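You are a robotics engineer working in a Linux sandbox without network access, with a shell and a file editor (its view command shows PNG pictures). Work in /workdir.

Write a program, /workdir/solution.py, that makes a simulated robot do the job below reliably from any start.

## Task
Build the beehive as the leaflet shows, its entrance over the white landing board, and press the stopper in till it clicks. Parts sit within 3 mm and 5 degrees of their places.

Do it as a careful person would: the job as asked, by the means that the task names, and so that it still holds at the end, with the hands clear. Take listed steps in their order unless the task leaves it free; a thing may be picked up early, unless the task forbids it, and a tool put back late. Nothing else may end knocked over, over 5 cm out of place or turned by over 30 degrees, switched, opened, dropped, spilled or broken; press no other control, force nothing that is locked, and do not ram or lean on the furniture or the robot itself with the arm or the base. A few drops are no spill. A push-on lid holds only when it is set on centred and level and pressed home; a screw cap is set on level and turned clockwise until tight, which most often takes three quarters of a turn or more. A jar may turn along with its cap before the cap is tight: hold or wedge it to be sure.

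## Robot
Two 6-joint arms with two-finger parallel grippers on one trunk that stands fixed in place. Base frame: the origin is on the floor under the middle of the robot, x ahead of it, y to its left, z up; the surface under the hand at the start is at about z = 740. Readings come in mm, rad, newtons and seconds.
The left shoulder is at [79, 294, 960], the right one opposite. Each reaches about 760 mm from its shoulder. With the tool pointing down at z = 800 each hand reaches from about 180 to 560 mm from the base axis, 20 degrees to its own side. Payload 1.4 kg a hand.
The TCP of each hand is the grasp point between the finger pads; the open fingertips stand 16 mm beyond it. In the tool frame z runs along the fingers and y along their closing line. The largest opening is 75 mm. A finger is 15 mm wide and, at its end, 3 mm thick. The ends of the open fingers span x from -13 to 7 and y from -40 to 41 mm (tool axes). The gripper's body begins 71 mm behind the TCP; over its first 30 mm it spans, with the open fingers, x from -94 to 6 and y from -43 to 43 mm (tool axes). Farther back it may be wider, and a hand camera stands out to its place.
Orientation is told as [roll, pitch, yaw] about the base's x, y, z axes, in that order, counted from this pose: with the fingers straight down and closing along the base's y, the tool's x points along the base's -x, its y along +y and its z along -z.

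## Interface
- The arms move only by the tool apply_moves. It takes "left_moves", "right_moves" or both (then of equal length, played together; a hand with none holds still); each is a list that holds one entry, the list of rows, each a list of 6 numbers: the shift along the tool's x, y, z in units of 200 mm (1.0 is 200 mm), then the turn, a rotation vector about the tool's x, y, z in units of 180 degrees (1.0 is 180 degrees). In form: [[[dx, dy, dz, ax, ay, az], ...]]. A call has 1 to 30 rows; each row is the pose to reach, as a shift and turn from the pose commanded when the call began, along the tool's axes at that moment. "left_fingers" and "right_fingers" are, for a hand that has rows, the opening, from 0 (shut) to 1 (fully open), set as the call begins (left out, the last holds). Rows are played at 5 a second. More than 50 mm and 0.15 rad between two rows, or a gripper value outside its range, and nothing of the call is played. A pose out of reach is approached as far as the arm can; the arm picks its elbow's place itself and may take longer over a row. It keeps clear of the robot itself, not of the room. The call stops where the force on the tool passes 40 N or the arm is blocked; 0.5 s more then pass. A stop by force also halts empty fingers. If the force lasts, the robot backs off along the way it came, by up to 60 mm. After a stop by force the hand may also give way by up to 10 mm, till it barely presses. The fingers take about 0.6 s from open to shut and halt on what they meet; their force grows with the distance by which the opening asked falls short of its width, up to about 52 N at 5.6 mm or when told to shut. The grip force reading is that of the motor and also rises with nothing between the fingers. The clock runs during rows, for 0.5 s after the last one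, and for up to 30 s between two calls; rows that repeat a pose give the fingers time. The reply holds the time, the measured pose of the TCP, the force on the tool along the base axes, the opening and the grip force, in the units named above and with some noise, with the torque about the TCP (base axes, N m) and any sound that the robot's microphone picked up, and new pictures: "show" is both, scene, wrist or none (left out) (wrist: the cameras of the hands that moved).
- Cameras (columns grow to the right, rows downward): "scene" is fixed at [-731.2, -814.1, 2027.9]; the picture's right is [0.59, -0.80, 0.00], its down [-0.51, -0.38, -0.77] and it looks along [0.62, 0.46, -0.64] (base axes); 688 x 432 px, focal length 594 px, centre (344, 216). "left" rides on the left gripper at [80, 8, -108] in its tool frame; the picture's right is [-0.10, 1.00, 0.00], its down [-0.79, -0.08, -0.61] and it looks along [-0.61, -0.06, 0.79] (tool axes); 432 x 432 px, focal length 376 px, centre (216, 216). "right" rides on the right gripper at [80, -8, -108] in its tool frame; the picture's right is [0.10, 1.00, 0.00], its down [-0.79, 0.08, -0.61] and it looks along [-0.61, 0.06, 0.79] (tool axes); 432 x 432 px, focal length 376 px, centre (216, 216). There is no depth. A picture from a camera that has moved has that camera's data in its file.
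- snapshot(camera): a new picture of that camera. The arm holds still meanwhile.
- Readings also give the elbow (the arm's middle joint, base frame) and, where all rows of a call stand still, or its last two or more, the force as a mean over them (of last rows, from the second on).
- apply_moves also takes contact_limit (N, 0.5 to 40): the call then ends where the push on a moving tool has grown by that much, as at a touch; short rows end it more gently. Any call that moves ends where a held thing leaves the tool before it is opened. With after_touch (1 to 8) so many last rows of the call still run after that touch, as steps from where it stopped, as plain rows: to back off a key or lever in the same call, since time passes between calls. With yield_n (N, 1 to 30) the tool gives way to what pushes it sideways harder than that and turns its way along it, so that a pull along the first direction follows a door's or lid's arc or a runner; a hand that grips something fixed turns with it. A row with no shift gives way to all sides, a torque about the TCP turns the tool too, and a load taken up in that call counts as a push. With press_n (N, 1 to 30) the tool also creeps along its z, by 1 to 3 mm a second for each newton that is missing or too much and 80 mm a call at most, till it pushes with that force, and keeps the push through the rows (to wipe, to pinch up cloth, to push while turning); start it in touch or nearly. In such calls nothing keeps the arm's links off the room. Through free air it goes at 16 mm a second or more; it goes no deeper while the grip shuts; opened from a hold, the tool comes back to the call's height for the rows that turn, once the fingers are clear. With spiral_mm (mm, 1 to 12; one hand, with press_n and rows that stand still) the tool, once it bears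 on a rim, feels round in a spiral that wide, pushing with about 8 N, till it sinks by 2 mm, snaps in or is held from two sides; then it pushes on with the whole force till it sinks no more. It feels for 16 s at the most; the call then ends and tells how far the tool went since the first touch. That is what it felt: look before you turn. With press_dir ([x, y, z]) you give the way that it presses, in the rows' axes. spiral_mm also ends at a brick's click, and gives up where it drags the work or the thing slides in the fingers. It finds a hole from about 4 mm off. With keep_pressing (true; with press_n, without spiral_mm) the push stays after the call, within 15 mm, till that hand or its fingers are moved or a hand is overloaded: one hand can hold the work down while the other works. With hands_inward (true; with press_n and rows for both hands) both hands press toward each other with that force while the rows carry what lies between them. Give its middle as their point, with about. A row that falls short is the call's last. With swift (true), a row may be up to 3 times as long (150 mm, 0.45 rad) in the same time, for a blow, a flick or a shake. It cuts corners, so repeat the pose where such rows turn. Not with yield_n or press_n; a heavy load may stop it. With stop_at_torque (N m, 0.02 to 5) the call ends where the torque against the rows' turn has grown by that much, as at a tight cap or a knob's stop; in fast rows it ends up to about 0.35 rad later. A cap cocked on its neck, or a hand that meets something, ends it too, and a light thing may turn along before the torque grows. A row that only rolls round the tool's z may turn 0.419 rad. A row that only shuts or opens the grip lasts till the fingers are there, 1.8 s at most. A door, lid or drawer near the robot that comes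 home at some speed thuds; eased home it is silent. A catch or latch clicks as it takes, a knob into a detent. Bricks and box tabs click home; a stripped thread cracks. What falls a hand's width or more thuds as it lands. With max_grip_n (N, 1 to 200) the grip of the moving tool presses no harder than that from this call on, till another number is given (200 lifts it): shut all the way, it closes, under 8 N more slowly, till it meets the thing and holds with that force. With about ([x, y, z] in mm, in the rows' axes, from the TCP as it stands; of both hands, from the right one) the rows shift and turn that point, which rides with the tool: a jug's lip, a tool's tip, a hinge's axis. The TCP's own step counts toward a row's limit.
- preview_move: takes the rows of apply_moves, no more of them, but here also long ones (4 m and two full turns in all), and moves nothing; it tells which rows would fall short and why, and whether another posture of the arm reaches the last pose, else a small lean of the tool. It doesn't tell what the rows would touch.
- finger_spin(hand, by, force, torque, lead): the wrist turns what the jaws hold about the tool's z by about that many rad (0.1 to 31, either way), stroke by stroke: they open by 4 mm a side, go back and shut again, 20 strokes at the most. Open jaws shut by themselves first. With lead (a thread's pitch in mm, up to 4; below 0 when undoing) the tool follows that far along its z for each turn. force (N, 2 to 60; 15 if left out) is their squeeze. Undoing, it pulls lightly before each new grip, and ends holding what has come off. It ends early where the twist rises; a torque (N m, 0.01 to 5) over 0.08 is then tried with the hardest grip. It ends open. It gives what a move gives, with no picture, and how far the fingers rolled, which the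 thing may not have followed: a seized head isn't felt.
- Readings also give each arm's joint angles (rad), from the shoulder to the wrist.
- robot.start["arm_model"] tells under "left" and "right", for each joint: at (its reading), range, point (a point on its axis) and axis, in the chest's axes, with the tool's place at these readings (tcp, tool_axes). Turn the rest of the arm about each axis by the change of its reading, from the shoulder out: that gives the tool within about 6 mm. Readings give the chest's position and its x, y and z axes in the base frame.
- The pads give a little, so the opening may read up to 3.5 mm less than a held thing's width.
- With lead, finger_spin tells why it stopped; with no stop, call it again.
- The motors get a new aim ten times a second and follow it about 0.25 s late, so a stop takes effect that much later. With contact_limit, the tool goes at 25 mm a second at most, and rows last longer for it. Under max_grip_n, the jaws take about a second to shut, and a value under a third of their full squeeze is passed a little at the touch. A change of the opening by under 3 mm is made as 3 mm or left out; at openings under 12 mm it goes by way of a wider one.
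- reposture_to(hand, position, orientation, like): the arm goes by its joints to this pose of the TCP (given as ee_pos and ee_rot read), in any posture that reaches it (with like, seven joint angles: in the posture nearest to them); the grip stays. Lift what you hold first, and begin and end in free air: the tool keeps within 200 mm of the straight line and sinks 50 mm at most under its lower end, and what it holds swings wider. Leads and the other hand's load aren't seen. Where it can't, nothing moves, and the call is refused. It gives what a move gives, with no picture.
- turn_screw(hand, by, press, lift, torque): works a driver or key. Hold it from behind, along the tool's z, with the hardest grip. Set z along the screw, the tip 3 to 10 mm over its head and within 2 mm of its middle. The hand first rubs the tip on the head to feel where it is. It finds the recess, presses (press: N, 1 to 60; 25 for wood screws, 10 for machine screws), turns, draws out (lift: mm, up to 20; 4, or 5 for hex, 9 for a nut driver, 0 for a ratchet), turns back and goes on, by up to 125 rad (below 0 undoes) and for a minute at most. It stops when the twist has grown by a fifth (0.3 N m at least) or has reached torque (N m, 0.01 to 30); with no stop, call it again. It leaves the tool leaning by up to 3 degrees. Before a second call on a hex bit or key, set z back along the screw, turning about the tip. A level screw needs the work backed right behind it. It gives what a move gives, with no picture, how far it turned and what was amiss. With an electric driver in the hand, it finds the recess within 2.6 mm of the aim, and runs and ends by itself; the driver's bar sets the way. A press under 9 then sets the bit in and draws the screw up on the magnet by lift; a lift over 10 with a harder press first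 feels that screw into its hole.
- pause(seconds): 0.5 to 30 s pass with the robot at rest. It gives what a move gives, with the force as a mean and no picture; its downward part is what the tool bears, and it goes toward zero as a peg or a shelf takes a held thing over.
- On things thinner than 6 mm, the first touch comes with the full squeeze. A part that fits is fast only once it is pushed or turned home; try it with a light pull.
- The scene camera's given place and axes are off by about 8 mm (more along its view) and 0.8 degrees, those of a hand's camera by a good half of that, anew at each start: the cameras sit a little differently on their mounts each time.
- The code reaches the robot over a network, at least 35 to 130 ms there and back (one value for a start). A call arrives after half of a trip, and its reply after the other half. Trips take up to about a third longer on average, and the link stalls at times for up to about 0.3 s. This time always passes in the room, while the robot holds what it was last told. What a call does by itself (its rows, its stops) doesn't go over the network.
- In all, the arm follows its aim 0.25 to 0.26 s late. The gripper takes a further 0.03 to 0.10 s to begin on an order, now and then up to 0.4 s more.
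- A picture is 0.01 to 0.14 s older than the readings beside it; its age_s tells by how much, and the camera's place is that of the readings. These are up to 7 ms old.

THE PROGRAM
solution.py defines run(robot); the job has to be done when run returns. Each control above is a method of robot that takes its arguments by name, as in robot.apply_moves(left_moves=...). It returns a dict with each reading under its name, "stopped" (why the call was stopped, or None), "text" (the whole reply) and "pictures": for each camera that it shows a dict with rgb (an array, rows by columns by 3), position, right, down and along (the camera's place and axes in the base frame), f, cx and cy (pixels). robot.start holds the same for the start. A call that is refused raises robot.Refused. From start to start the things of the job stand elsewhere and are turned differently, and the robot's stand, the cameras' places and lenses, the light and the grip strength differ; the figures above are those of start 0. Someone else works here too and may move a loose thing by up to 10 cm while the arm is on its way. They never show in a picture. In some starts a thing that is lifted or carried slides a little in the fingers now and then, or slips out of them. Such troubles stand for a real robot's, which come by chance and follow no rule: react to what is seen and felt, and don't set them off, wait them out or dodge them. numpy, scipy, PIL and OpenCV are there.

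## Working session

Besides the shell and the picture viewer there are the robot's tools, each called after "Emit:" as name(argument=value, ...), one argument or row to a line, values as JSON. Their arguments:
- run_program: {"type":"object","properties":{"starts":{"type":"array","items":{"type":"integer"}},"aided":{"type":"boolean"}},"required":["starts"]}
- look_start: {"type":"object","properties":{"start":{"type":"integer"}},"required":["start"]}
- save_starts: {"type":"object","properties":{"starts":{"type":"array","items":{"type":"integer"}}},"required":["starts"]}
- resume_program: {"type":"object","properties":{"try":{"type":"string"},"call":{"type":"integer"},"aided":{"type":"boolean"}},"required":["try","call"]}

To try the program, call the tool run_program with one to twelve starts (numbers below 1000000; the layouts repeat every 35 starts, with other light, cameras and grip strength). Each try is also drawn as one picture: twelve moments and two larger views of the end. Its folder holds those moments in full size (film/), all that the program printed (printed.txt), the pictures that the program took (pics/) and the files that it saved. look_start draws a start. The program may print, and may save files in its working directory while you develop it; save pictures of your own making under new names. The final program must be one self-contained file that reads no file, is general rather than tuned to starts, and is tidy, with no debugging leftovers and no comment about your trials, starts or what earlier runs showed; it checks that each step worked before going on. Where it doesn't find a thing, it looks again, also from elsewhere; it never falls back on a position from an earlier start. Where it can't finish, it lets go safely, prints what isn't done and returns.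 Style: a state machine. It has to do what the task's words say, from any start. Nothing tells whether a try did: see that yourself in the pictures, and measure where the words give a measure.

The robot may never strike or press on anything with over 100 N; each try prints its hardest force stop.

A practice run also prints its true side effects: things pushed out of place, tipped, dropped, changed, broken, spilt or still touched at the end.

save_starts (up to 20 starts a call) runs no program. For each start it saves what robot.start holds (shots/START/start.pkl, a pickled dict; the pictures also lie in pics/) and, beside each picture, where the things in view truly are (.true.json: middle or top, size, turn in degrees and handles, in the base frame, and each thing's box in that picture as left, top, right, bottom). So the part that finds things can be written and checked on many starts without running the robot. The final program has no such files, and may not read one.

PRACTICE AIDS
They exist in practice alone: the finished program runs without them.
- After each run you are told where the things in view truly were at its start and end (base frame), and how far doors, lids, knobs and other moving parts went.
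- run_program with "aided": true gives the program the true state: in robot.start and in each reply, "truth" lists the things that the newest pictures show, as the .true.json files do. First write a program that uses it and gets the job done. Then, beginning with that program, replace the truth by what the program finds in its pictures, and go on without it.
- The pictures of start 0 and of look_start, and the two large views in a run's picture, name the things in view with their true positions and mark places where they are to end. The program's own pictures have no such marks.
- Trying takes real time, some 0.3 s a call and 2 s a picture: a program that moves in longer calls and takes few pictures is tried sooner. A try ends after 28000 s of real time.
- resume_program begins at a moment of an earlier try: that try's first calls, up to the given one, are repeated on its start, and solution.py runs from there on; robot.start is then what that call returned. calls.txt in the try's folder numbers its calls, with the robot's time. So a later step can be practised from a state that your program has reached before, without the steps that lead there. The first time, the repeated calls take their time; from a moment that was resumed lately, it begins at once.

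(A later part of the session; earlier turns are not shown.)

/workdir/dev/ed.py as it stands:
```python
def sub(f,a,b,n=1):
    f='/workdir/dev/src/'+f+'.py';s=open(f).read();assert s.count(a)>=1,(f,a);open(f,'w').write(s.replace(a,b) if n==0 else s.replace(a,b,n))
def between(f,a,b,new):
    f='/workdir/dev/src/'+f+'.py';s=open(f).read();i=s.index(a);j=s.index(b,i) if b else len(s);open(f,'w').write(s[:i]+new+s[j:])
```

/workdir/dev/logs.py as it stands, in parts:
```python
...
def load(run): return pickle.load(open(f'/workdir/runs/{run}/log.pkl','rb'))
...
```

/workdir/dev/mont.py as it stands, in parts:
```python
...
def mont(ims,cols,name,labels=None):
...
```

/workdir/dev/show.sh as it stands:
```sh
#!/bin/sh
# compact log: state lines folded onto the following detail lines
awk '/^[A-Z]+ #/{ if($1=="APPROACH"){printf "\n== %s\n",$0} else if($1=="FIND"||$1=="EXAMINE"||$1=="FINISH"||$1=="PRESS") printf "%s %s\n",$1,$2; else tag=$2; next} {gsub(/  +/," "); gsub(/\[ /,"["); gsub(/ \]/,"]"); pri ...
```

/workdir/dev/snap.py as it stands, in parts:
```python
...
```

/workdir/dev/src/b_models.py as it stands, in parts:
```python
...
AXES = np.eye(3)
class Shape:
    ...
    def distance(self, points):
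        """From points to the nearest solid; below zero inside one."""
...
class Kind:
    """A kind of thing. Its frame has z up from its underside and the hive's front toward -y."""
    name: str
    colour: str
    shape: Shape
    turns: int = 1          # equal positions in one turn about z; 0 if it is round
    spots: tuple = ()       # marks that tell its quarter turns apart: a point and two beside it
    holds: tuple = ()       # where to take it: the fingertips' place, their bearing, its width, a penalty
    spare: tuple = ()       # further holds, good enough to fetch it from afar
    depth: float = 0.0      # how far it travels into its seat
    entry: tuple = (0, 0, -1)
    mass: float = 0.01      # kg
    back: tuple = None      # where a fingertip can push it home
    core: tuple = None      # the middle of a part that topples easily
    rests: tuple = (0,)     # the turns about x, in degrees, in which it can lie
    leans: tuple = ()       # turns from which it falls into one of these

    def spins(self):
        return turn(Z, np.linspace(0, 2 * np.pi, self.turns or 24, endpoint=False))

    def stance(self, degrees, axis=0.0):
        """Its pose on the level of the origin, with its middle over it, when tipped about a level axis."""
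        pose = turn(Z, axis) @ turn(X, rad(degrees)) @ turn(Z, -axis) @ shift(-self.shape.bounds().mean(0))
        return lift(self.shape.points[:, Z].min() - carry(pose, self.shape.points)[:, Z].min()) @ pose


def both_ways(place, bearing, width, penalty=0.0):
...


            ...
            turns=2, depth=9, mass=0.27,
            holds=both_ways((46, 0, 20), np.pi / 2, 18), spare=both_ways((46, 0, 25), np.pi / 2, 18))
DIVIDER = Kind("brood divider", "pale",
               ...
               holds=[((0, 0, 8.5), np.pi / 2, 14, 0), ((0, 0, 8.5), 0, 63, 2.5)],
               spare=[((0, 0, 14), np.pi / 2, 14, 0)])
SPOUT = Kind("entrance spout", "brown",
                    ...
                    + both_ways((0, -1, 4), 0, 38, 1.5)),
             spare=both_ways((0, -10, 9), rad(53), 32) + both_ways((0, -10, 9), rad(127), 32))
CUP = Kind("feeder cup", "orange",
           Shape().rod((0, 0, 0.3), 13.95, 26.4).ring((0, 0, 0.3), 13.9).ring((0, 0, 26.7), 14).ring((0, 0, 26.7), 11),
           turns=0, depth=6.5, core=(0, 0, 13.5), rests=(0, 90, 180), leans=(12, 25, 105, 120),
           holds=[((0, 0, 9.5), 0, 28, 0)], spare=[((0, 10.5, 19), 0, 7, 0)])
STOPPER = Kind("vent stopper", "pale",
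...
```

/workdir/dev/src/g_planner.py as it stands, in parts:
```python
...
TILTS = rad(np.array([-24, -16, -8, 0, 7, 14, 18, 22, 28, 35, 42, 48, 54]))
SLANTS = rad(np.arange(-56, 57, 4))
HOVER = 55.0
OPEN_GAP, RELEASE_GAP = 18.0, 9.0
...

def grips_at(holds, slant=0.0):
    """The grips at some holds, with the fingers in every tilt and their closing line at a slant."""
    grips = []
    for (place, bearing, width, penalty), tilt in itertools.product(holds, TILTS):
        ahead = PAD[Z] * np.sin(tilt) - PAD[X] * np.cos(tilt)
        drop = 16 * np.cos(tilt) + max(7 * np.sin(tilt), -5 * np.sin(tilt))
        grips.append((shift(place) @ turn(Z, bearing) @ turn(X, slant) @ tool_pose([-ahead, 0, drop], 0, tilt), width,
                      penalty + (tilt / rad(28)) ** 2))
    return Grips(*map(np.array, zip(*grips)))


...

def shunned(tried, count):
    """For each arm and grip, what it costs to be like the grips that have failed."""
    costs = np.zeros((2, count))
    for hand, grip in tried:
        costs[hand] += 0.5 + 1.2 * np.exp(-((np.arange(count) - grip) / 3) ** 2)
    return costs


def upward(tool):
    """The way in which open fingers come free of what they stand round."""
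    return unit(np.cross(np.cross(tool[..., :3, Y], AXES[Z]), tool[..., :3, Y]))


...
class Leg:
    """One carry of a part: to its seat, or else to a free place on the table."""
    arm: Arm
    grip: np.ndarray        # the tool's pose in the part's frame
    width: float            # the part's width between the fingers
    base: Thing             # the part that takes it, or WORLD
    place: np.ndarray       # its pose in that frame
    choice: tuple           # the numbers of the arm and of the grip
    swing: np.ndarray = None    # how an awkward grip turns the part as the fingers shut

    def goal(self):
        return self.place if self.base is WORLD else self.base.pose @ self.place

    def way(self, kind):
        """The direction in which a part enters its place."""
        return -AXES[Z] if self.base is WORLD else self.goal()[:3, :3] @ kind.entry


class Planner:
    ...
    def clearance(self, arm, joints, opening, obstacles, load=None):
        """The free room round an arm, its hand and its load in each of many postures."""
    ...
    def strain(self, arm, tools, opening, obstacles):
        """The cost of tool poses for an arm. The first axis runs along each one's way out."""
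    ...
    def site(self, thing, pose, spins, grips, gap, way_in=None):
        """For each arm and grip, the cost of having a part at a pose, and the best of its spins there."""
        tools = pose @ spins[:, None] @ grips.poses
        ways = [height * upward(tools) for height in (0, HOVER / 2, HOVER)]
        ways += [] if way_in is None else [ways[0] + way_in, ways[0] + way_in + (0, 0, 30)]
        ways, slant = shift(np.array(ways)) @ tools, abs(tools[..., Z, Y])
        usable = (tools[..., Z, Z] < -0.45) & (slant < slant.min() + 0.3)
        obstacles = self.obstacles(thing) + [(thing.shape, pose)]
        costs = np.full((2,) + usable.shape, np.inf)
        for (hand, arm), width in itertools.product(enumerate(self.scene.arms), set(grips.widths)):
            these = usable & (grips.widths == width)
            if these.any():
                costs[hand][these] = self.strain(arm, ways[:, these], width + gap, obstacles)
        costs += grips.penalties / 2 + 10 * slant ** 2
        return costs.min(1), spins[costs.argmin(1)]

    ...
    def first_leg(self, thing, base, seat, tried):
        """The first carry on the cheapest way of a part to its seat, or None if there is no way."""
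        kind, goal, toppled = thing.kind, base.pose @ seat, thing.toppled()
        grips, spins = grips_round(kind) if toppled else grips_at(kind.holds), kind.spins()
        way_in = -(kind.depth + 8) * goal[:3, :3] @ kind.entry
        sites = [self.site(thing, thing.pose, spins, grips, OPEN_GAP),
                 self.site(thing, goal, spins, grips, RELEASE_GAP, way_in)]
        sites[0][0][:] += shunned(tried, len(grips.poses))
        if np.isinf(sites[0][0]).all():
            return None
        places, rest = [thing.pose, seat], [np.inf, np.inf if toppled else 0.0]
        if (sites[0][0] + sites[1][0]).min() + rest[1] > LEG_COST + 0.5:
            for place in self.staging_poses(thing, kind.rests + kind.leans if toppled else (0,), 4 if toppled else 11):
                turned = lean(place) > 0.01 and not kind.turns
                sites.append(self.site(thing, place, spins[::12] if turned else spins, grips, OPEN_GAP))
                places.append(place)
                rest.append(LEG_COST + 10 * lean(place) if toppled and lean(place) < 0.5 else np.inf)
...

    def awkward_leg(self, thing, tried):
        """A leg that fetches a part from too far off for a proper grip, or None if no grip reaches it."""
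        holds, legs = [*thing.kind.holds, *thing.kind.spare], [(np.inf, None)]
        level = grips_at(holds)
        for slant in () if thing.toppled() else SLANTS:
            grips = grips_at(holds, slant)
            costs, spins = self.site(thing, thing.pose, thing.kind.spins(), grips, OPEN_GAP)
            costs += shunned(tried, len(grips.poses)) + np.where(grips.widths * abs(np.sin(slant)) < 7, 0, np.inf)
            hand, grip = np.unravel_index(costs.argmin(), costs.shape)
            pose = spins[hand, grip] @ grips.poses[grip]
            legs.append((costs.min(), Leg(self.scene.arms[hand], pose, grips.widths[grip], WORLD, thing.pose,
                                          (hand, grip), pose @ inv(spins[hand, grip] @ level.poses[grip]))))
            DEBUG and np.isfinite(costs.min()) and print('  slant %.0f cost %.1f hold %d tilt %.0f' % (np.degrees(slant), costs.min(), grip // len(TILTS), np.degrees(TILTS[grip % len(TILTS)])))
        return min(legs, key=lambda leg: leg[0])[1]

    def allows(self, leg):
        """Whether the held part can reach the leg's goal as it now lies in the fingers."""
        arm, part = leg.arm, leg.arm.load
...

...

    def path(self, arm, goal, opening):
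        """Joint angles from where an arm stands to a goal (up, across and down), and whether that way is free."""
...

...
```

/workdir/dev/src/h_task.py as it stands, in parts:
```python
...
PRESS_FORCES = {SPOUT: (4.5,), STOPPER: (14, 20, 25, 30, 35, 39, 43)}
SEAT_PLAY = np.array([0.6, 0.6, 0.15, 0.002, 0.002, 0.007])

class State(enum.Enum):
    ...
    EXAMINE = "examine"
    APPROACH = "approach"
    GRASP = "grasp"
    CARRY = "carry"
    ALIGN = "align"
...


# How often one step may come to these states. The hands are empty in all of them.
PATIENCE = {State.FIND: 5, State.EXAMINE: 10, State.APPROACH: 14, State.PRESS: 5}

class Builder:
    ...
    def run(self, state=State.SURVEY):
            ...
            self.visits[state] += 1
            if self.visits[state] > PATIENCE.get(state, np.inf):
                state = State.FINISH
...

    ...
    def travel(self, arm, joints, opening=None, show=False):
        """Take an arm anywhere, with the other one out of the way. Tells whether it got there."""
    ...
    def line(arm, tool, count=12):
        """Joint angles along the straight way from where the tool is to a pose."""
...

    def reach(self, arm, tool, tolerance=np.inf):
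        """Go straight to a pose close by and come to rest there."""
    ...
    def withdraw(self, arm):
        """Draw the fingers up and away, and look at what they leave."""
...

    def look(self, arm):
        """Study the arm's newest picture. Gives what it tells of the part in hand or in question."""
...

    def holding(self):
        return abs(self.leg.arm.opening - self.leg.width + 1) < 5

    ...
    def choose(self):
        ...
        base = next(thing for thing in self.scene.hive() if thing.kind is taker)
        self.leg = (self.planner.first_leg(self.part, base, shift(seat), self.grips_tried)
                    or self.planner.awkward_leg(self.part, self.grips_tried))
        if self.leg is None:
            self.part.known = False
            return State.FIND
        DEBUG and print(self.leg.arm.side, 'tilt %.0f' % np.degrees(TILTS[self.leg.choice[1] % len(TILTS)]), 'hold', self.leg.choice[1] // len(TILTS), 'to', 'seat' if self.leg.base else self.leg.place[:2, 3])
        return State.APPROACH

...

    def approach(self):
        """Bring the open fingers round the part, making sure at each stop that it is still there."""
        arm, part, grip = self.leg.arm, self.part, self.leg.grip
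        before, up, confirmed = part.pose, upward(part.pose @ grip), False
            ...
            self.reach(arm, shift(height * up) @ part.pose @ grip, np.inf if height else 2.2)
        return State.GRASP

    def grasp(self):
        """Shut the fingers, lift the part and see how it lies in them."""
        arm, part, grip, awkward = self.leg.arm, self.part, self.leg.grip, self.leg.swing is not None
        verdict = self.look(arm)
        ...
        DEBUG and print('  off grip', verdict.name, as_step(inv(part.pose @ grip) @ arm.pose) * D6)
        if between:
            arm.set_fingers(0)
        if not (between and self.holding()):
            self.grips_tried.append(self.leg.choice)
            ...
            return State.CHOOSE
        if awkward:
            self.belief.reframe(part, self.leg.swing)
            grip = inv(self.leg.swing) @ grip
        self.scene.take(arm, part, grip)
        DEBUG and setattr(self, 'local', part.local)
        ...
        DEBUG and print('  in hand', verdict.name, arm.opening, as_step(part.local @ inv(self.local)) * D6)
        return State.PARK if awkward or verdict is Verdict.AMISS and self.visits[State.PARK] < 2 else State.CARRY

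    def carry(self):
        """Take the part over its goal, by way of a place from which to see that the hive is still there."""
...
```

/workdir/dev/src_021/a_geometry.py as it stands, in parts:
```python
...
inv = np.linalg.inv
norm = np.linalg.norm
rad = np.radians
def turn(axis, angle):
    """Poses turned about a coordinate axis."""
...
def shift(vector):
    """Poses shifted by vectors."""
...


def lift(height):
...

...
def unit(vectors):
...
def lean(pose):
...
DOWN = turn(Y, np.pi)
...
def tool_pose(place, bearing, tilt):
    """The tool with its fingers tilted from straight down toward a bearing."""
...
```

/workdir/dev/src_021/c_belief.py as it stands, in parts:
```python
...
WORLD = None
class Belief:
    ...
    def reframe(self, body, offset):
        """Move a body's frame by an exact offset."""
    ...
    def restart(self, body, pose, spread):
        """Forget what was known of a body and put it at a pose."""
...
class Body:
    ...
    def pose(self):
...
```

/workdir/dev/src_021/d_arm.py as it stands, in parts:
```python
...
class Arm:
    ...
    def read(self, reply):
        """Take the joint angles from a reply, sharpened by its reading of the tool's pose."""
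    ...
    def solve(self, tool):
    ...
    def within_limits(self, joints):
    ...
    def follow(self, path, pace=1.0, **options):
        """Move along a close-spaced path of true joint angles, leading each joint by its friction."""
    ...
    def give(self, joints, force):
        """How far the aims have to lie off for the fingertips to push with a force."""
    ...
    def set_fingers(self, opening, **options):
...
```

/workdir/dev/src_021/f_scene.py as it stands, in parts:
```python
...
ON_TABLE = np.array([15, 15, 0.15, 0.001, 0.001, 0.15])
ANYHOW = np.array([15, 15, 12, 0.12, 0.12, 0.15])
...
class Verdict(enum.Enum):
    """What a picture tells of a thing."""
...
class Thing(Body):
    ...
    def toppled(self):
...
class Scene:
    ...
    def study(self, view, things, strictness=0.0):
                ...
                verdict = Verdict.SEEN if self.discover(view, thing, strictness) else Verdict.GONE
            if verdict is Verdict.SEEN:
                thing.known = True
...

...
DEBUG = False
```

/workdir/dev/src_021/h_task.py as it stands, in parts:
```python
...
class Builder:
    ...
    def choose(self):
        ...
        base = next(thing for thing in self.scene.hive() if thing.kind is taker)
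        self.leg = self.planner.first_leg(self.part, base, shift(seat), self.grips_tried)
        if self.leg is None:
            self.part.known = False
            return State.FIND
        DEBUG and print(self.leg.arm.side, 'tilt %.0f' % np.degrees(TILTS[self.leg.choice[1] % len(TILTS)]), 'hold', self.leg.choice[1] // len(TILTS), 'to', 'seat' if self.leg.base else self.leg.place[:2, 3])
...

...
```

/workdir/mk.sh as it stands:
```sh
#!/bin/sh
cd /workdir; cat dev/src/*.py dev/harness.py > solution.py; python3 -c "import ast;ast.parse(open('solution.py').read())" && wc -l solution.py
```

```bash
cd /workdir/dev; ./show.sh 024_start21 | head -40 | cut -c1-170; python3 - <<'E'
from env import *
L=load('024_start21')
for i in range(175,196):
    n,k,r=L[i]
    if 'right_moves' in k: print(i,r['right_ee_pos'],r['right_ft_force'],r['right_grip_width'],[(t['centre'],t['tilt']) for t in r.get('truth') or [] if 'cup' in t['name'] and t['centre'][0]>500])
E
```

```text
resumed /workdir/runs/021_start21 175 0.9
#175 check ['S'] [-0.7 0.2 -0. 0. -0. -0.3] | true [0. 0. 0.] yaw 0 tilt 0
#175 slant -56 cost 7.7 hold 1 tilt -8
 slant -52 cost 8.1 hold 1 tilt 42
right tilt -8 hold 1 to [792.7 -148.6]

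== APPROACH #175 t=462 feeder cup
 seen SEEN [-6.5 1.4 -0. 0. -0. -0.]
 seen SEEN [-6.8 1.6 -0. 0. -0. -0.]
#184 off grip SEEN [4.1 2.3 1.5 -0.8 -0.1 0.1]
 ELSEWHERE call 185 feeder cup [796.0, -142.0, 753.0] -38.0 0 was [[785.0, -148.0, 753.0]]
#187 slant -56 cost 8.6 hold 1 tilt 35
 slant -52 cost 9.1 hold 1 tilt 42
right tilt 35 hold 1 to [794.2 -142.5]

== APPROACH #187 t=492 feeder cup
 seen SEEN [0.2 0.2 -0. 0. -0. -0.1]
 seen SEEN [0.3 -0.4 -0. -0. -0. 0.]
#194 off grip SEEN [3.5 -1. 0.4 -0.3 -0.9 -0.6]
 ELSEWHERE call 195 feeder cup [906.0, -171.0, 754.0] 170.0 90 was [[796.0, -142.0, 753.0]]
 ELSEWHERE call 196 feeder cup [912.0, -172.0, 754.0] 170.0 90 was [[906.0, -171.0, 754.0]]
#197 plan cost 3.6 left tilt 18 hold 0 to seat

== APPROACH #197 t=512 feeder cup
 seen SEEN [-0.1 -0. -0. -0. 0. 0.]
 seen SEEN [-0.2 -0. -0. -0. 0. -0.1]
#204 off grip SEEN [-0.5 1.5 -0.4 -0.3 -0.1 -0.2]
 in hand SEEN 26.6 [-0.6 -0. 0.8 0.2 0.3 -0.]
#206 carried True [0. 0. 0.] SEEN ['H', 'H', 'S', 'S'] [0. -0.1 -0. -0.1 -0. -0.]
 allows margin 0.46 room 3.7
#207 align S S [2.2 1. 10.5 -0.7 -0.2 -0.] +- [0.1 0.6 0.4] | true [2.4 3.2 11.1] yaw -49 tilt 1
 allows margin 0.44 room 3.8
#209 mouth [-0.3 0. -0.6 0.3 0. -0.] | true [-0.4 0.2 1.1] yaw -50 tilt 0
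 home [-0.3 -0.8 -0.4 -0.3 -0. -0.] | true [-0.4 0.2 1.1] yaw -50 tilt 1
#214 check ['S'] [-0.4 -0.5 -0.2 -0.3 0. 0.] | true [-0.4 0.2 0.1] yaw -52 tilt 0
FIND #214
FIND #232
FIND #250
FIND #268
FIND #286
178 [740.8, -186.6, 799.9] [-10.2, -1.6, 3.7] 25.2 [([788.0, -148.0, 753.0], 0)]
179 [761.4, -165.3, 776.9] [-12.6, -2.7, 2.8] 25.2 [([788.0, -148.0, 753.0], 0)]
180 [762.4, -166.8, 776.6] [-7.5, -0.7, 1.7] 25.2 [([788.0, -148.0, 753.0], 0)]
181 [772.0, -161.3, 766.1] [-17.7, -4.5, 6.0] 25.2 [([788.0, -148.0, 753.0], 0)]
182 [771.1, -157.6, 771.0] [2.2, 0.5, -1.6] 25.2 [([785.0, -148.0, 753.0], 0)]
183 [769.4, -162.5, 760.8] [0.5, 0.9, -1.0] 25.2 [([785.0, -147.0, 753.0], 0)]
184 [769.2, -162.3, 763.9] [-0.2, -0.3, -0.1] 25.2 [([785.0, -147.0, 753.0], 0)]
185 [774.2, -161.4, 773.7] [1.4, 0.4, -0.7] 0.0 [([796.0, -142.0, 753.0], 0)]
186 [772.7, -161.8, 770.9] [0.5, -0.1, -0.3] 25.2 [([796.0, -142.0, 753.0], 0)]
187 [735.5, -189.6, 796.9] [10.6, 2.5, -4.3] 25.2 [([796.0, -142.0, 753.0], 0)]
188 [733.0, -136.2, 800.6] [-5.2, -2.1, 3.2] 25.2 [([796.0, -142.0, 753.0], 0)]
189 [763.8, -139.6, 775.0] [-15.5, -4.2, 4.6] 25.2 [([796.0, -142.0, 753.0], 0)]
190 [760.6, -141.7, 772.8] [7.0, 1.8, -3.9] 25.2 [([796.0, -142.0, 753.0], 0)]
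191 [776.9, -142.5, 772.9] [3.4, 1.4, -0.5] 25.2 [([796.0, -142.0, 753.0], 0)]
192 [778.0, -145.2, 768.9] [-1.7, -0.2, -0.2] 25.2 [([797.0, -142.0, 753.0], 0)]
193 [776.8, -144.0, 770.3] [-6.2, -1.3, 1.1] 25.2 [([797.0, -142.0, 753.0], 0)]
194 [776.3, -145.8, 766.3] [-15.1, -3.1, 2.4] 25.2 [([797.0, -142.0, 753.0], 0)]
195 [777.6, -146.2, 768.7] [-3.7, -0.7, 0.1] 0.0 [([906.0, -171.0, 754.0], 90)]
```

```bash
cd /workdir/dev; python3 t_look.py 024_start21 178 180 184 188 190 194 -z 1.0 -n 3 2>&1 | tail -30
```

```text
178 {'cup': 'SEEN'}
180 {'cup': 'SEEN'}
184 {'cup': 'SEEN'}
188 {'cup': 'SEEN'}
190 {'cup': 'SEEN'}
194 {'cup': 'SEEN'}
```

View /workdir/pics/m.png

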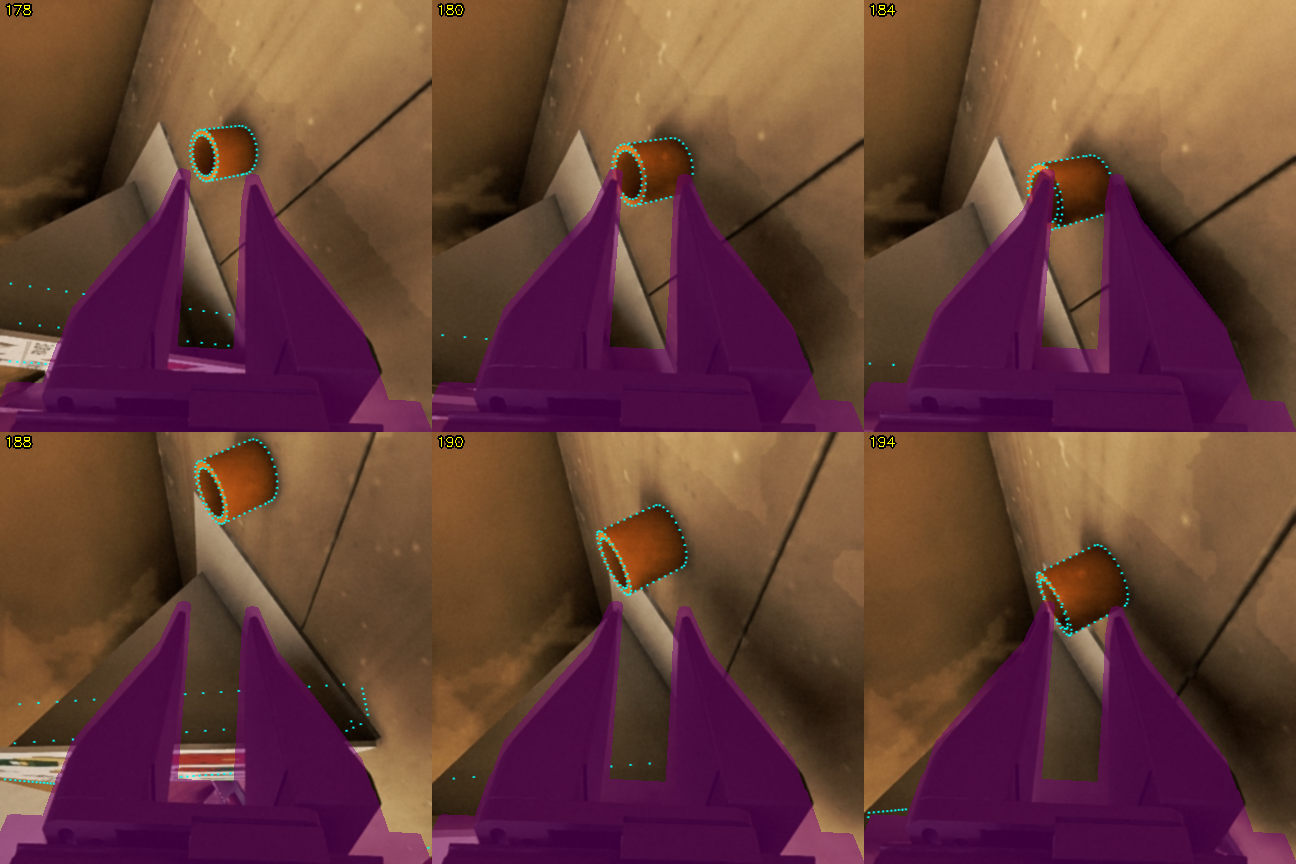

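```bash
cd /workdir/dev; python3 - <<'E'
from ed import *
sub('g_planner','''    swing: np.ndarray = None    # how an awkward grip turns the part as the fingers shut
''','''    flat: np.ndarray = None     # what an awkward grip becomes once the part has tipped flat between the pads
''')
sub('g_planner','''            pose = spins[hand, grip] @ grips.poses[grip]
            legs.append((costs.min(), Leg(self.scene.arms[hand], pose, grips.widths[grip], WORLD, thing.pose,
                                          (hand, grip), pose @ inv(spins[hand, grip] @ level.poses[grip]))))''','''            spin = spins[hand, grip]
            legs.append((costs.min(), Leg(self.scene.arms[hand], spin @ grips.poses[grip], grips.widths[grip],
                                          WORLD, thing.pose, (hand, grip), spin @ level.poses[grip])))''')
sub('h_task','self.leg.swing is not None','self.leg.flat is not None')
sub('h_task','''        if awkward:
            self.belief.reframe(part, self.leg.swing)
            grip = inv(self.leg.swing) @ grip
''','''        if awkward:
            grip = self.leg.flat
            self.belief.restart(part, arm.pose @ inv(grip), ANYHOW / 5)
''')
sub('h_task','''        if between:
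            arm.set_fingers(0)
''','''        if between and awkward:
            self.tip_into_fingers(arm)
        if between:
            arm.set_fingers(0, max_grip_n=200)
''')
sub('h_task','''    def holding(self):''','''    def tip_into_fingers(self, arm):
        """Lay the upper of two slanting fingers on the part, draw it toward the lower one and shut gently."""
        closing = arm.pose[:3, Y]
        down = lift(-10 * abs(closing[Z])) @ self.part.pose @ self.leg.grip
        for tool in (down, shift(-20 * closing[Z] * unit(closing * (1, 1, 0))) @ down):
            arm.follow(self.line(arm, tool), 0.1, show=True)
        arm.set_fingers(0, max_grip_n=5, show=True)

    def holding(self):''')
sub('h_task','''            if self.visits[state] > PATIENCE''','''            if self.visits[state] > PATIENCE''')
E
cat >> harness.py <<'E'
_TRACE = TRACE
def TRACE(b, state):
    _TRACE(b, state)
    stop = open('/workdir/dev/stop.txt').read().split()
    if stop and state.name == stop[0] and len(REC.log) > int(stop[1]): raise SystemExit_()
class SystemExit_(Exception): pass
E
echo "CHOOSE 180" > stop.txt; cd ..; ./mk.sh
```

```text
2197 solution.py
```

Emit:
resume_program(
  try="021_start21",
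  call=175,
  aided=true,
)

```text
start 21: the program ran to its end; ended at 499 s after 15 calls; force stops 0; side effects: none; picture: runs/025_start21/film.png
truly, at the start (base frame, mm): hive floor middle [462.0, 112.0, 759.0], turned -91.0 degrees; yellow nest box middle [337.0, 314.0, 770.0], turned 157.0 degrees; entrance spout middle [468.0, -371.0, 753.0], turned 172.0 degrees; brood divider middle [346.0, -140.0, 752.0], turned -9.0 degrees; green brood box middle [540.0, 292.0, 770.0], turned -92.0 degrees; blue honey box middle [514.0, 580.0, 763.0], turned 20.0 degrees; feeder cup middle [249.0, 71.0, 753.0], turned 20.0 degrees; feeder cup middle [788.0, -148.0, 753.0], turned -38.0 degrees; red hive roof middle [545.0, -123.0, 758.0], turned -86.0 degrees; vent stopper middle [417.0, -234.0, 753.0], turned 12.0 degrees; stopper holder middle [470.0, -295.0, 748.0], turned -90.0 degrees
truly, at the end (base frame, mm): hive floor middle [462.0, 112.0, 759.0], turned -91.0 degrees; yellow nest box middle [477.0, 112.0, 798.0], turned -91.0 degrees; entrance spout middle [406.0, 113.0, 791.0], turned -91.0 degrees; brood divider middle [478.0, 112.0, 822.0], turned 89.0 degrees; green brood box middle [477.0, 112.0, 848.0], turned -91.0 degrees; blue honey box middle [477.0, 112.0, 891.0], turned -91.0 degrees; feeder cup middle [249.0, 71.0, 753.0], turned 20.0 degrees; feeder cup middle [828.0, -98.0, 753.0], turned -43.0 degrees; red hive roof middle [545.0, -123.0, 758.0], turned -86.0 degrees; vent stopper middle [417.0, -234.0, 753.0], turned 12.0 degrees; sealed honey jar middle [825.0, -380.0, 785.0], turned -90.0 degrees; stopper holder middle [470.0, -295.0, 748.0], turned -90.0 degrees; sealed honey jar middle [810.0, -470.0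, 785.0], turned -75.0 degrees; leaflet middle [789.0, 135.0, 873.0], turned -96.0 degrees
<run_path>.SystemExit_
real 32 cpu 2 sim 499.3 calls 191 pics 104
```

```bash
cd /workdir/dev; cat > t_far.py <<'E'
from env import *
run=sys.argv[1];L=load(run);ims=[];labs=[];a,b=int(sys.argv[2]),int(sys.argv[3]);name=sys.argv[4] if len(sys.argv)>4 else 'cup'
for i in range(a,min(b+1,len(L))):
    n,k,r=L[i]
    if 'right_moves' in k:
        print(i,r['right_ee_pos'],r['right_ft_force'],r['right_grip_width'],[(t['centre'],t['tilt']) for t in r.get('truth') or [] if name in t['name'] and t['centre'][0]>500])
        if 'right' in r['pictures']: ims.append(cv2.resize(r['pictures']['right']['rgb'][90:290,120:320],None,fx=1.5,fy=1.5,interpolation=cv2.INTER_CUBIC));labs.append(str(i))
mont(ims[-8:],4,'m',labs[-8:])
E
./show.sh 025_start21 | head -20 | cut -c1-170; python3 t_far.py 025_start21 178 189
```

```text
resumed /workdir/runs/021_start21 175 0.9
#175 check ['S'] [-0.7 0.2 -0. 0. -0. -0.3] | true [0. 0. 0.] yaw 0 tilt 0
#175 slant -56 cost 7.7 hold 1 tilt -8
 slant -52 cost 8.1 hold 1 tilt 42
right tilt -8 hold 1 to [792.7 -148.6]

== APPROACH #175 t=462 feeder cup
 seen SEEN [-6.4 1.7 -0. 0. -0. -0.]
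 seen SEEN [-6.5 1.2 -0. 0. -0. -0.]
#184 off grip SEEN [4.1 1.6 -1.2 -0.4 0.1 0.]
 ELSEWHERE call 186 feeder cup [780.0, -146.0, 755.0] -38.0 8 was [[789.0, -145.0, 753.0]]
 ELSEWHERE call 187 feeder cup [828.0, -98.0, 753.0] -43.0 0 was [[780.0, -146.0, 755.0]]
#190Traceback (most recent call last):
 File "solution.py", line 2171, in run
 if got: got[0].run(got[1])
 ~~~~~~~~~~^^^^^^^^
 File "solution.py", line 1692, in run
 DEBUG and TRACE(self, state)
 ~~~~~^^^^^^^^^^^^^
 File "solution.py", line 2196, in TRACE
178 [740.6, -185.5, 799.8] [-11.4, -2.2, 3.0] 25.2 [([788.0, -148.0, 753.0], 0)]
179 [761.2, -165.5, 777.7] [-12.7, -2.5, 3.9] 25.2 [([788.0, -148.0, 753.0], 0)]
180 [762.4, -166.1, 777.3] [-8.5, -1.8, 1.8] 25.2 [([788.0, -148.0, 753.0], 0)]
181 [772.3, -161.7, 764.9] [-14.8, -3.9, 3.9] 25.2 [([788.0, -148.0, 753.0], 0)]
182 [772.4, -157.8, 772.6] [0.4, 0.3, 0.9] 25.2 [([787.0, -148.0, 753.0], 0)]
183 [770.5, -161.9, 761.7] [8.0, 2.6, -2.1] 25.2 [([787.0, -147.0, 753.0], 0)]
184 [769.2, -163.1, 764.8] [-11.9, -2.4, 2.8] 25.2 [([786.0, -146.0, 753.0], 0)]
185 [773.3, -160.7, 761.5] [-9.6, -1.6, 4.0] 25.2 [([789.0, -145.0, 753.0], 0)]
186 [760.1, -166.8, 762.5] [9.2, 2.4, -3.0] 25.2 [([780.0, -146.0, 755.0], 8)]
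187 [758.8, -167.1, 761.9] [4.5, 1.7, -3.0] 0.0 [([828.0, -98.0, 753.0], 0)]
188 [758.8, -167.2, 761.9] [4.7, 1.2, -2.8] 0.0 [([828.0, -98.0, 753.0], 0)]
189 [758.6, -166.4, 761.7] [-0.8, 0.2, -0.8] 25.2 [([828.0, -98.0, 753.0], 0)]
```

View /workdir/pics/m.png

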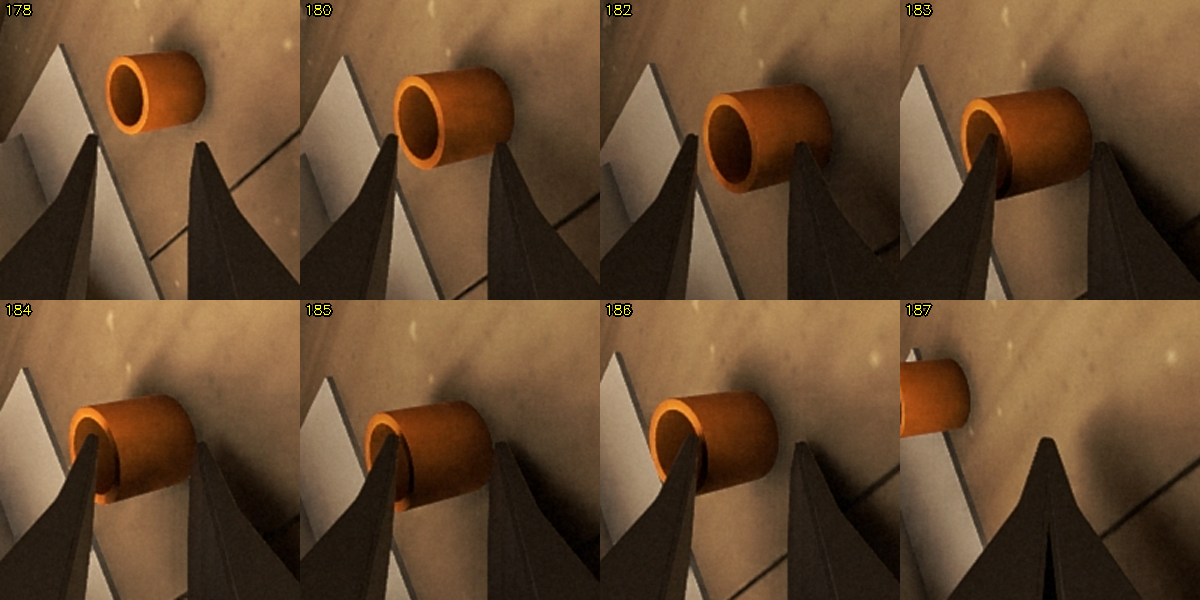

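```bash
cd /workdir/dev; python3 - <<'E'
from ed import *
sub('b_models','''    spare: tuple = ()       # further holds, good enough to fetch it from afar
''','''    hooks: tuple = ()       # further holds, good only for towing it
''')
sub('b_models',''', spare=both_ways((46, 0, 25), np.pi / 2, 18))''',''', hooks=both_ways((46, 0, 26), np.pi / 2, 18))''')
sub('b_models','''               spare=[((0, 0, 14), np.pi / 2, 14, 0)])''','''               hooks=[((0, 0, 14), np.pi / 2, 14, 0)])''')
sub('b_models','''1.5)),
             spare=both_ways((0, -10, 9), rad(53), 32) + both_ways((0, -10, 9), rad(127), 32))''','''1.5)))''')
sub('b_models','spare=[((0, 10.5, 19), 0, 7, 0)]','hooks=[((0, 10.5, 19), 0, 7, 0)]')
sub('g_planner','''    flat: np.ndarray = None     # what an awkward grip becomes once the part has tipped flat between the pads
''','''    towed: bool = False     # whether it is only drawn over the table, by the farther of the open fingers
''')
sub('g_planner','''SLANTS = rad(np.arange(-56, 57, 4))''','''SLANTS = rad(np.arange(-56, 57, 4))
TOW = 80.0''')
between('g_planner','    def awkward_leg(','    def allows(','''    def towing(self, thing, tried):
        """A leg that draws a part nearer that lies too far off for a grip, or None if no finger reaches it."""
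        holds, legs = [*thing.kind.holds, *thing.kind.hooks], [(np.inf, None)]
        for slant in () if thing.toppled() else SLANTS:
            grips = grips_at(holds, slant)
            costs, spins = self.site(thing, thing.pose, thing.kind.spins(), grips, OPEN_GAP)
            costs += shunned(tried, len(grips.poses))
            for hand, grip in np.argwhere(np.isfinite(costs)):
                arm, pose = self.scene.arms[hand], spins[hand, grip] @ grips.poses[grip]
                across, home = (unit(way * (1, 1, 0)) for way in ((thing.pose @ pose)[:3, Y],
                                                                  (arm.root - thing.pose)[:3, 3]))
                if abs(across @ home) > 0.6:
                    way = unit(home + np.sign(across @ home) * across)
                    legs.append((costs[hand, grip] - 4 * abs(across @ home),
                                 Leg(arm, pose, grips.widths[grip], WORLD, shift(TOW * way) @ thing.pose, (hand, grip), True)))
                    DEBUG and legs[-1][0] <= min(l[0] for l in legs) and print('  slant %.0f cost %.1f hold %d tilt %.0f' % (np.degrees(slant), legs[-1][0], grip // len(TILTS), np.degrees(TILTS[grip % len(TILTS)])), across @ home)
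        return min(legs, key=lambda leg: leg[0])[1]

    def tow_path(self, leg, thing, tool):
        """Joint angles along a tow from a pose of the tool, as far as the hand and the part have room."""
        steps = shift(np.linspace(0, 1, 21)[:, None] * (leg.place - thing.pose)[:3, 3])
        joints, obstacles = leg.arm.within_limits(leg.arm.solve(steps @ tool)), self.obstacles(thing)
        points = carry(steps @ thing.pose, thing.shape.points)
        room = np.min([shape.distance(carry(inv(pose), points).reshape(-1, 3)).reshape(len(steps), -1).min(1)
                       for shape, pose in obstacles], axis=0)
        free = ((room > min(room[0] - 1, 8))
                & (self.clearance(leg.arm, joints, leg.arm.opening, obstacles) > -8))
        return joints[:max(np.argmin(np.r_[free, False]), 1)]

''')
sub('h_task','self.planner.awkward_leg(','self.planner.towing(')
sub('h_task',', awkward = self.leg.arm, self.part, self.leg.grip, self.leg.flat is not None',' = self.leg.arm, self.part, self.leg.grip')
sub('h_task','''        if awkward:
            grip = self.leg.flat
            self.belief.restart(part, arm.pose @ inv(grip), ANYHOW / 5)
''','')
sub('h_task','''        if between and awkward:
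            self.tip_into_fingers(arm)
        if between:
            arm.set_fingers(0, max_grip_n=200)
''','''        if between:
            arm.set_fingers(0)
''')
sub('h_task','if awkward or verdict','if verdict')
between('h_task','    def tip_into_fingers(','    def holding(','')
sub('h_task','''        return State.GRASP

''','''        return State.TOW if self.leg.towed else State.GRASP

    def tow(self):
        """Hook the farther finger behind the part's wall or rib, and draw it nearer."""
        arm, part = self.leg.arm, self.part
        self.look(arm)
        tool = part.pose @ self.leg.grip
        tool = lift(-9 * abs(tool[Z, Y])) @ tool
        arm.follow(self.line(arm, tool), 0.1, show=True)
        before = arm.pose
        path = self.planner.tow_path(self.leg, part, tool)
        for piece in np.array_split(path, 5):
            arm.follow(piece, 0.12, show=True)
        self.belief.restart(part, shift((arm.pose - before)[:3, 3] * (0.9, 0.9, 0)) @ part.pose, ON_TABLE)
        self.withdraw(arm)
        return State.CHOOSE

''')
sub('h_task','''    GRASP = "grasp"
''','''    TOW = "tow"
    GRASP = "grasp"
''')
E
cd ..; ./mk.sh
```

```text
2214 solution.py
```

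Emit:
resume_program(
  try="021_start21",
  call=175,
  aided=true,
)

```text
start 21: the program ran to its end; ended at 496 s after 16 calls; force stops 0; side effects: none; picture: runs/026_start21/film.png
truly, at the start (base frame, mm): hive floor middle [462.0, 112.0, 759.0], turned -91.0 degrees; yellow nest box middle [337.0, 314.0, 770.0], turned 157.0 degrees; entrance spout middle [468.0, -371.0, 753.0], turned 172.0 degrees; brood divider middle [346.0, -140.0, 752.0], turned -9.0 degrees; green brood box middle [540.0, 292.0, 770.0], turned -92.0 degrees; blue honey box middle [514.0, 580.0, 763.0], turned 20.0 degrees; feeder cup middle [249.0, 71.0, 753.0], turned 20.0 degrees; feeder cup middle [788.0, -148.0, 753.0], turned -38.0 degrees; red hive roof middle [545.0, -123.0, 758.0], turned -86.0 degrees; vent stopper middle [417.0, -234.0, 753.0], turned 12.0 degrees; stopper holder middle [470.0, -295.0, 748.0], turned -90.0 degrees
truly, at the end (base frame, mm): hive floor middle [462.0, 112.0, 759.0], turned -91.0 degrees; yellow nest box middle [477.0, 112.0, 798.0], turned -91.0 degrees; entrance spout middle [406.0, 113.0, 791.0], turned -91.0 degrees; brood divider middle [478.0, 112.0, 822.0], turned 89.0 degrees; green brood box middle [477.0, 112.0, 848.0], turned -91.0 degrees; blue honey box middle [477.0, 112.0, 891.0], turned -91.0 degrees; feeder cup middle [249.0, 71.0, 753.0], turned 20.0 degrees; feeder cup middle [791.0, -146.0, 753.0], turned -39.0 degrees; red hive roof middle [538.0, -124.0, 758.0], turned -89.0 degrees; vent stopper middle [417.0, -234.0, 753.0], turned 12.0 degrees; stopper holder middle [470.0, -295.0, 748.0], turned -90.0 degrees; sealed honey jar middle [825.0, -380.0, 785.0], turned -90.0 degrees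; leaflet middle [789.0, 135.0, 873.0], turned -96.0 degrees; sealed honey jar middle [810.0, -470.0, 785.0], turned -75.0 degrees
<run_path>.SystemExit_
real 30 cpu 1 sim 496.4 calls 192 pics 107
```

```bash
cd /workdir/dev; ./show.sh 026_start21 | head -16 | cut -c1-170; python3 t_far.py 026_start21 178 192
```

```text
resumed /workdir/runs/021_start21 175 0.9
#175 check ['S'] [-0.7 0.2 -0. 0. -0. -0.3] | true [0. 0. 0.] yaw 0 tilt 0
#175 slant -56 cost 5.5 hold 1 tilt -24 0.7933108261624741
 slant -56 cost 4.1 hold 1 tilt -16 0.923752579614811
 slant -56 cost 4.0 hold 1 tilt -8 0.923752579614811
 slant -56 cost 3.9 hold 1 tilt 18 0.991588365668796
right tilt 18 hold 1 to [713.5 -159.7]

== APPROACH #175 t=462 feeder cup
 seen SEEN [-6.3 1.5 -0. 0. -0. -0.]
 seen SEEN [-6.6 1.4 -0. 0. -0. -0.]
#184 ELSEWHERE call 186 feeder cup [781.0, -147.0, 757.0] -39.0 23 was [[788.0, -146.0, 753.0]]
 ELSEWHERE call 191 red hive roof [538.0, -124.0, 758.0] -89.0 0 was [[545.0, -123.0, 758.0]]
#191Traceback (most recent call last):
 File "solution.py", line 2188, in run
 if got: got[0].run(got[1])
178 [730.1, -154.8, 803.6] [-5.9, -1.7, 2.0] 25.2 [([788.0, -148.0, 753.0], 0)]
179 [755.8, -151.4, 777.4] [-10.9, -2.3, 2.5] 25.2 [([788.0, -148.0, 753.0], 0)]
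180 [758.7, -154.1, 779.0] [-9.5, -1.3, 1.9] 25.2 [([788.0, -148.0, 753.0], 0)]
181 [766.6, -152.5, 766.4] [-18.3, -3.7, 5.6] 25.2 [([788.0, -148.0, 753.0], 0)]
182 [765.4, -150.8, 768.5] [-1.2, 0.1, 1.2] 25.2 [([787.0, -147.0, 753.0], 0)]
183 [765.3, -152.3, 765.0] [4.2, 1.5, -0.6] 25.2 [([788.0, -146.0, 753.0], 0)]
184 [766.8, -153.1, 768.8] [6.4, 0.9, -2.4] 25.2 [([788.0, -146.0, 753.0], 0)]
185 [768.0, -151.0, 761.6] [-3.6, -0.7, 1.8] 25.2 [([788.0, -146.0, 753.0], 0)]
186 [754.8, -152.5, 760.8] [9.6, 1.9, -3.1] 25.2 [([781.0, -147.0, 757.0], 23)]
187 [739.5, -154.9, 760.6] [9.2, 1.1, -4.5] 25.2 [([791.0, -146.0, 753.0], 0)]
188 [725.6, -157.7, 760.3] [8.2, 1.3, -3.3] 25.2 [([791.0, -146.0, 753.0], 0)]
189 [710.2, -160.5, 760.2] [6.7, 1.6, -2.6] 25.2 [([791.0, -146.0, 753.0], 0)]
190 [695.6, -163.8, 760.9] [6.7, 1.3, -2.7] 25.2 [([791.0, -146.0, 753.0], 0)]
191 [649.1, -168.4, 784.2] [6.0, 0.1, -4.0] 25.2 [([791.0, -146.0, 753.0], 0)]
```

View /workdir/pics/m.png

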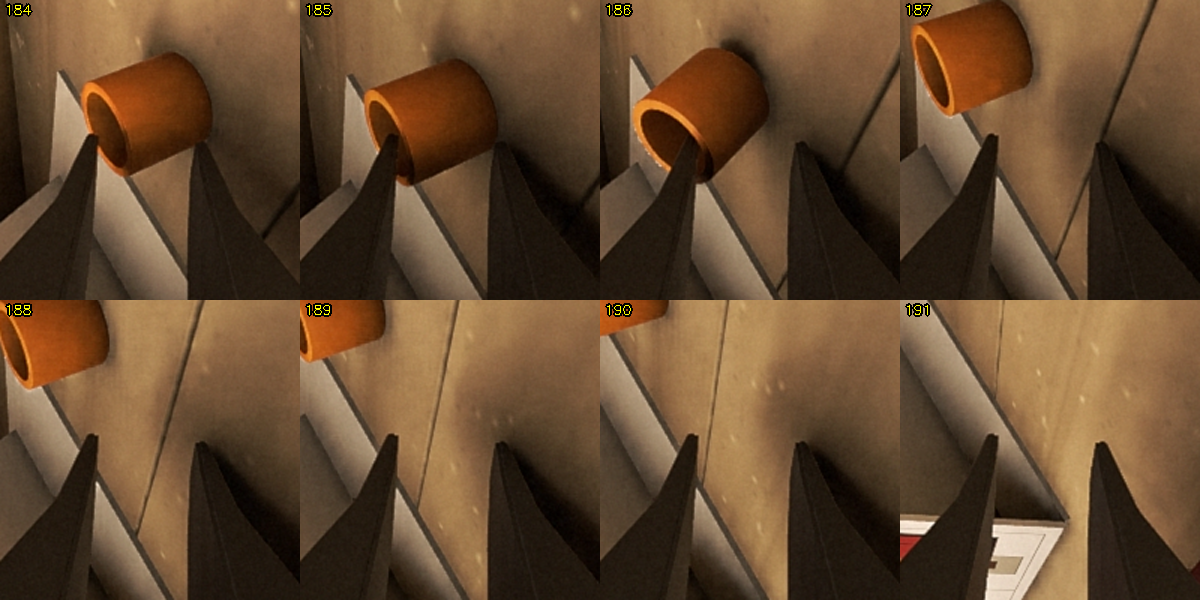

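```bash
cd /workdir/dev; python3 - <<'E'
from ed import *
sub('b_models','''    hooks: tuple = ()       # further holds, good only for towing it
''','')
sub('b_models',''', hooks=both_ways((46, 0, 26), np.pi / 2, 18))''',')')
sub('b_models','''2.5)],
               hooks=[((0, 0, 14), np.pi / 2, 14, 0)])''','''2.5)])''')
sub('b_models',', hooks=[((0, 10.5, 19), 0, 7, 0)]','')
sub('g_planner','''    towed: bool = False     # whether it is only drawn over the table, by the farther of the open fingers
''','')
sub('g_planner','''SLANTS = rad(np.arange(-56, 57, 4))
TOW = 80.0
''','')
sub('g_planner','''def grips_at(holds, slant=0.0):
    """The grips at some holds, with the fingers in every tilt and their closing line at a slant."""''','''def grips_at(holds):
    """The grips at some holds, with the fingers in every tilt."""''')
sub('g_planner',' @ turn(X, slant) @ tool_pose([-ahead',' @ tool_pose([-ahead')
sub('g_planner','< -0.45) &','< -0.55) &')
between('g_planner','def shunned(','def upward(','')
sub('g_planner','''        sites[0][0][:] += shunned(tried, len(grips.poses))
''','''        for hand, grip in tried:
            sites[0][0][hand] += 0.5 + 1.2 * np.exp(-((np.arange(len(grips.poses)) - grip) / 3) ** 2)
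''')
between('g_planner','    def towing(','    def allows(','')
sub('g_planner','''    def path(self, arm, goal, opening):''','''    def puller(self, thing):
        """An arm, the pose of its shut fingertips just behind a part's first wall, and a pull that draws it nearer."""
        corners, obstacles = carry(thing.pose, np.vstack(thing.shape.hulls)), self.obstacles(thing)
        middle = np.r_[corners[:, :2].mean(0), corners[:, Z].max() - 2]
        arm = min(self.scene.arms, key=lambda arm: norm(arm.root[:3, 3] - middle))
        bearing = np.arctan2(*(middle - arm.root[:3, 3])[1::-1])
        ray = carry(shift(middle) @ turn(Z, bearing), np.outer(np.arange(-110, 110), AXES[X]))
        inside = thing.shape.distance(carry(inv(thing.pose), ray)) < 0
        choices = [(np.inf, None, None)]
        for spot in ray[3:][inside[:-3] & ~inside[1:-2]][:1]:
            tools = np.array([tool_pose(spot, bearing, tilt) @ turn(Z, roll) @ shift([-1, 0, -16])
                              for tilt in rad(np.arange(0, 78, 2)) for roll in rad([0, -45, 45, -80, 80, -90, 90])])
            for length, aside in itertools.product((70, 40), rad([0, -25, 25])):
                pull = -length * turn(Z, bearing + aside)[:3, X]
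                swept = np.vstack([corners + pull / 2, corners + pull])
                if min(shape.distance(carry(inv(pose), swept)).min() for shape, pose in obstacles) > 6:
                    ways = shift(np.array([0 * pull, pull / 2, pull, 35 * AXES[Z], pull + 35 * AXES[Z]]))
                    costs = self.strain(arm, ways[:, None] @ tools, 0, obstacles) + 4 * tools[:, Z, Z] + abs(aside) - length / 20
                    choices.append((costs.min(), tools[costs.argmin()], pull))
        cost, tool, pull = min(choices, key=lambda choice: choice[0])
        DEBUG and tool is not None and print('  puller cost %.1f tilt %.0f' % (cost, np.degrees(lean(tool @ DOWN))), arm.solve(tool) * 57.3, pull)
        return (arm, tool, pull) if np.isfinite(cost) else (None, None, None)

    def path(self, arm, goal, opening):''')
sub('h_task','''        self.leg = (self.planner.first_leg(self.part, base, shift(seat), self.grips_tried)
                    or self.planner.towing(self.part, self.grips_tried))
        if self.leg is None:
            self.part.known = False
            return State.FIND
''','''        self.leg = self.planner.first_leg(self.part, base, shift(seat), self.grips_tried)
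        if self.leg is None:
            return State.TOW
''')
between('h_task','        return State.TOW if self.leg.towed','    def grasp(','''        return State.GRASP

''')
sub('h_task','''    TOW = "tow"
''','')
sub('h_task','''    APPROACH = "approach"
''','''    TOW = "tow"
    APPROACH = "approach"
''')
sub('h_task','State.EXAMINE: 10, ','State.EXAMINE: 10, State.TOW: 6, ')
sub('h_task','''    def approach(self):''','''    def tow(self):
        """Draw a part that no grip reaches nearer, with the shut fingertips bearing lightly behind it."""
        part, before = self.part, self.part.pose
        arm, tool, pull = self.planner.puller(part)
        if arm is None or not self.travel(arm, arm.solve(lift(35) @ tool), 0, show=True):
            part.known = False
            return State.FIND
        for height in (14, 8):
            if self.look(arm) is not Verdict.SEEN or norm((part.pose - before)[:3, 3]) > 12:
                return State.CHOOSE
            DEBUG and print('  seen', (part.pose - before)[:3, 3])
            hook = shift((part.pose - before)[:3, 3]) @ tool
            self.reach(arm, lift(height) @ hook)
        for tool in (hook, shift(pull / 3) @ hook, shift(2 * pull / 3) @ hook, shift(pull) @ hook):
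            path = self.line(arm, tool)
            arm.follow(path + arm.give(path[-1], -TOW_FORCE * AXES[Z]), 0.15, show=True)
        arm.follow(self.line(arm, lift(35) @ tool), 0.3, show=True)
        self.belief.restart(part, shift(pull) @ part.pose, ON_TABLE)
        self.look(arm)
        return State.CHOOSE

    def approach(self):''')
sub('h_task','''SEAT_PLAY =''','''TOW_FORCE = 0.8
SEAT_PLAY =''')
E
cd ..; ./mk.sh
```

```text
2201 solution.py
```

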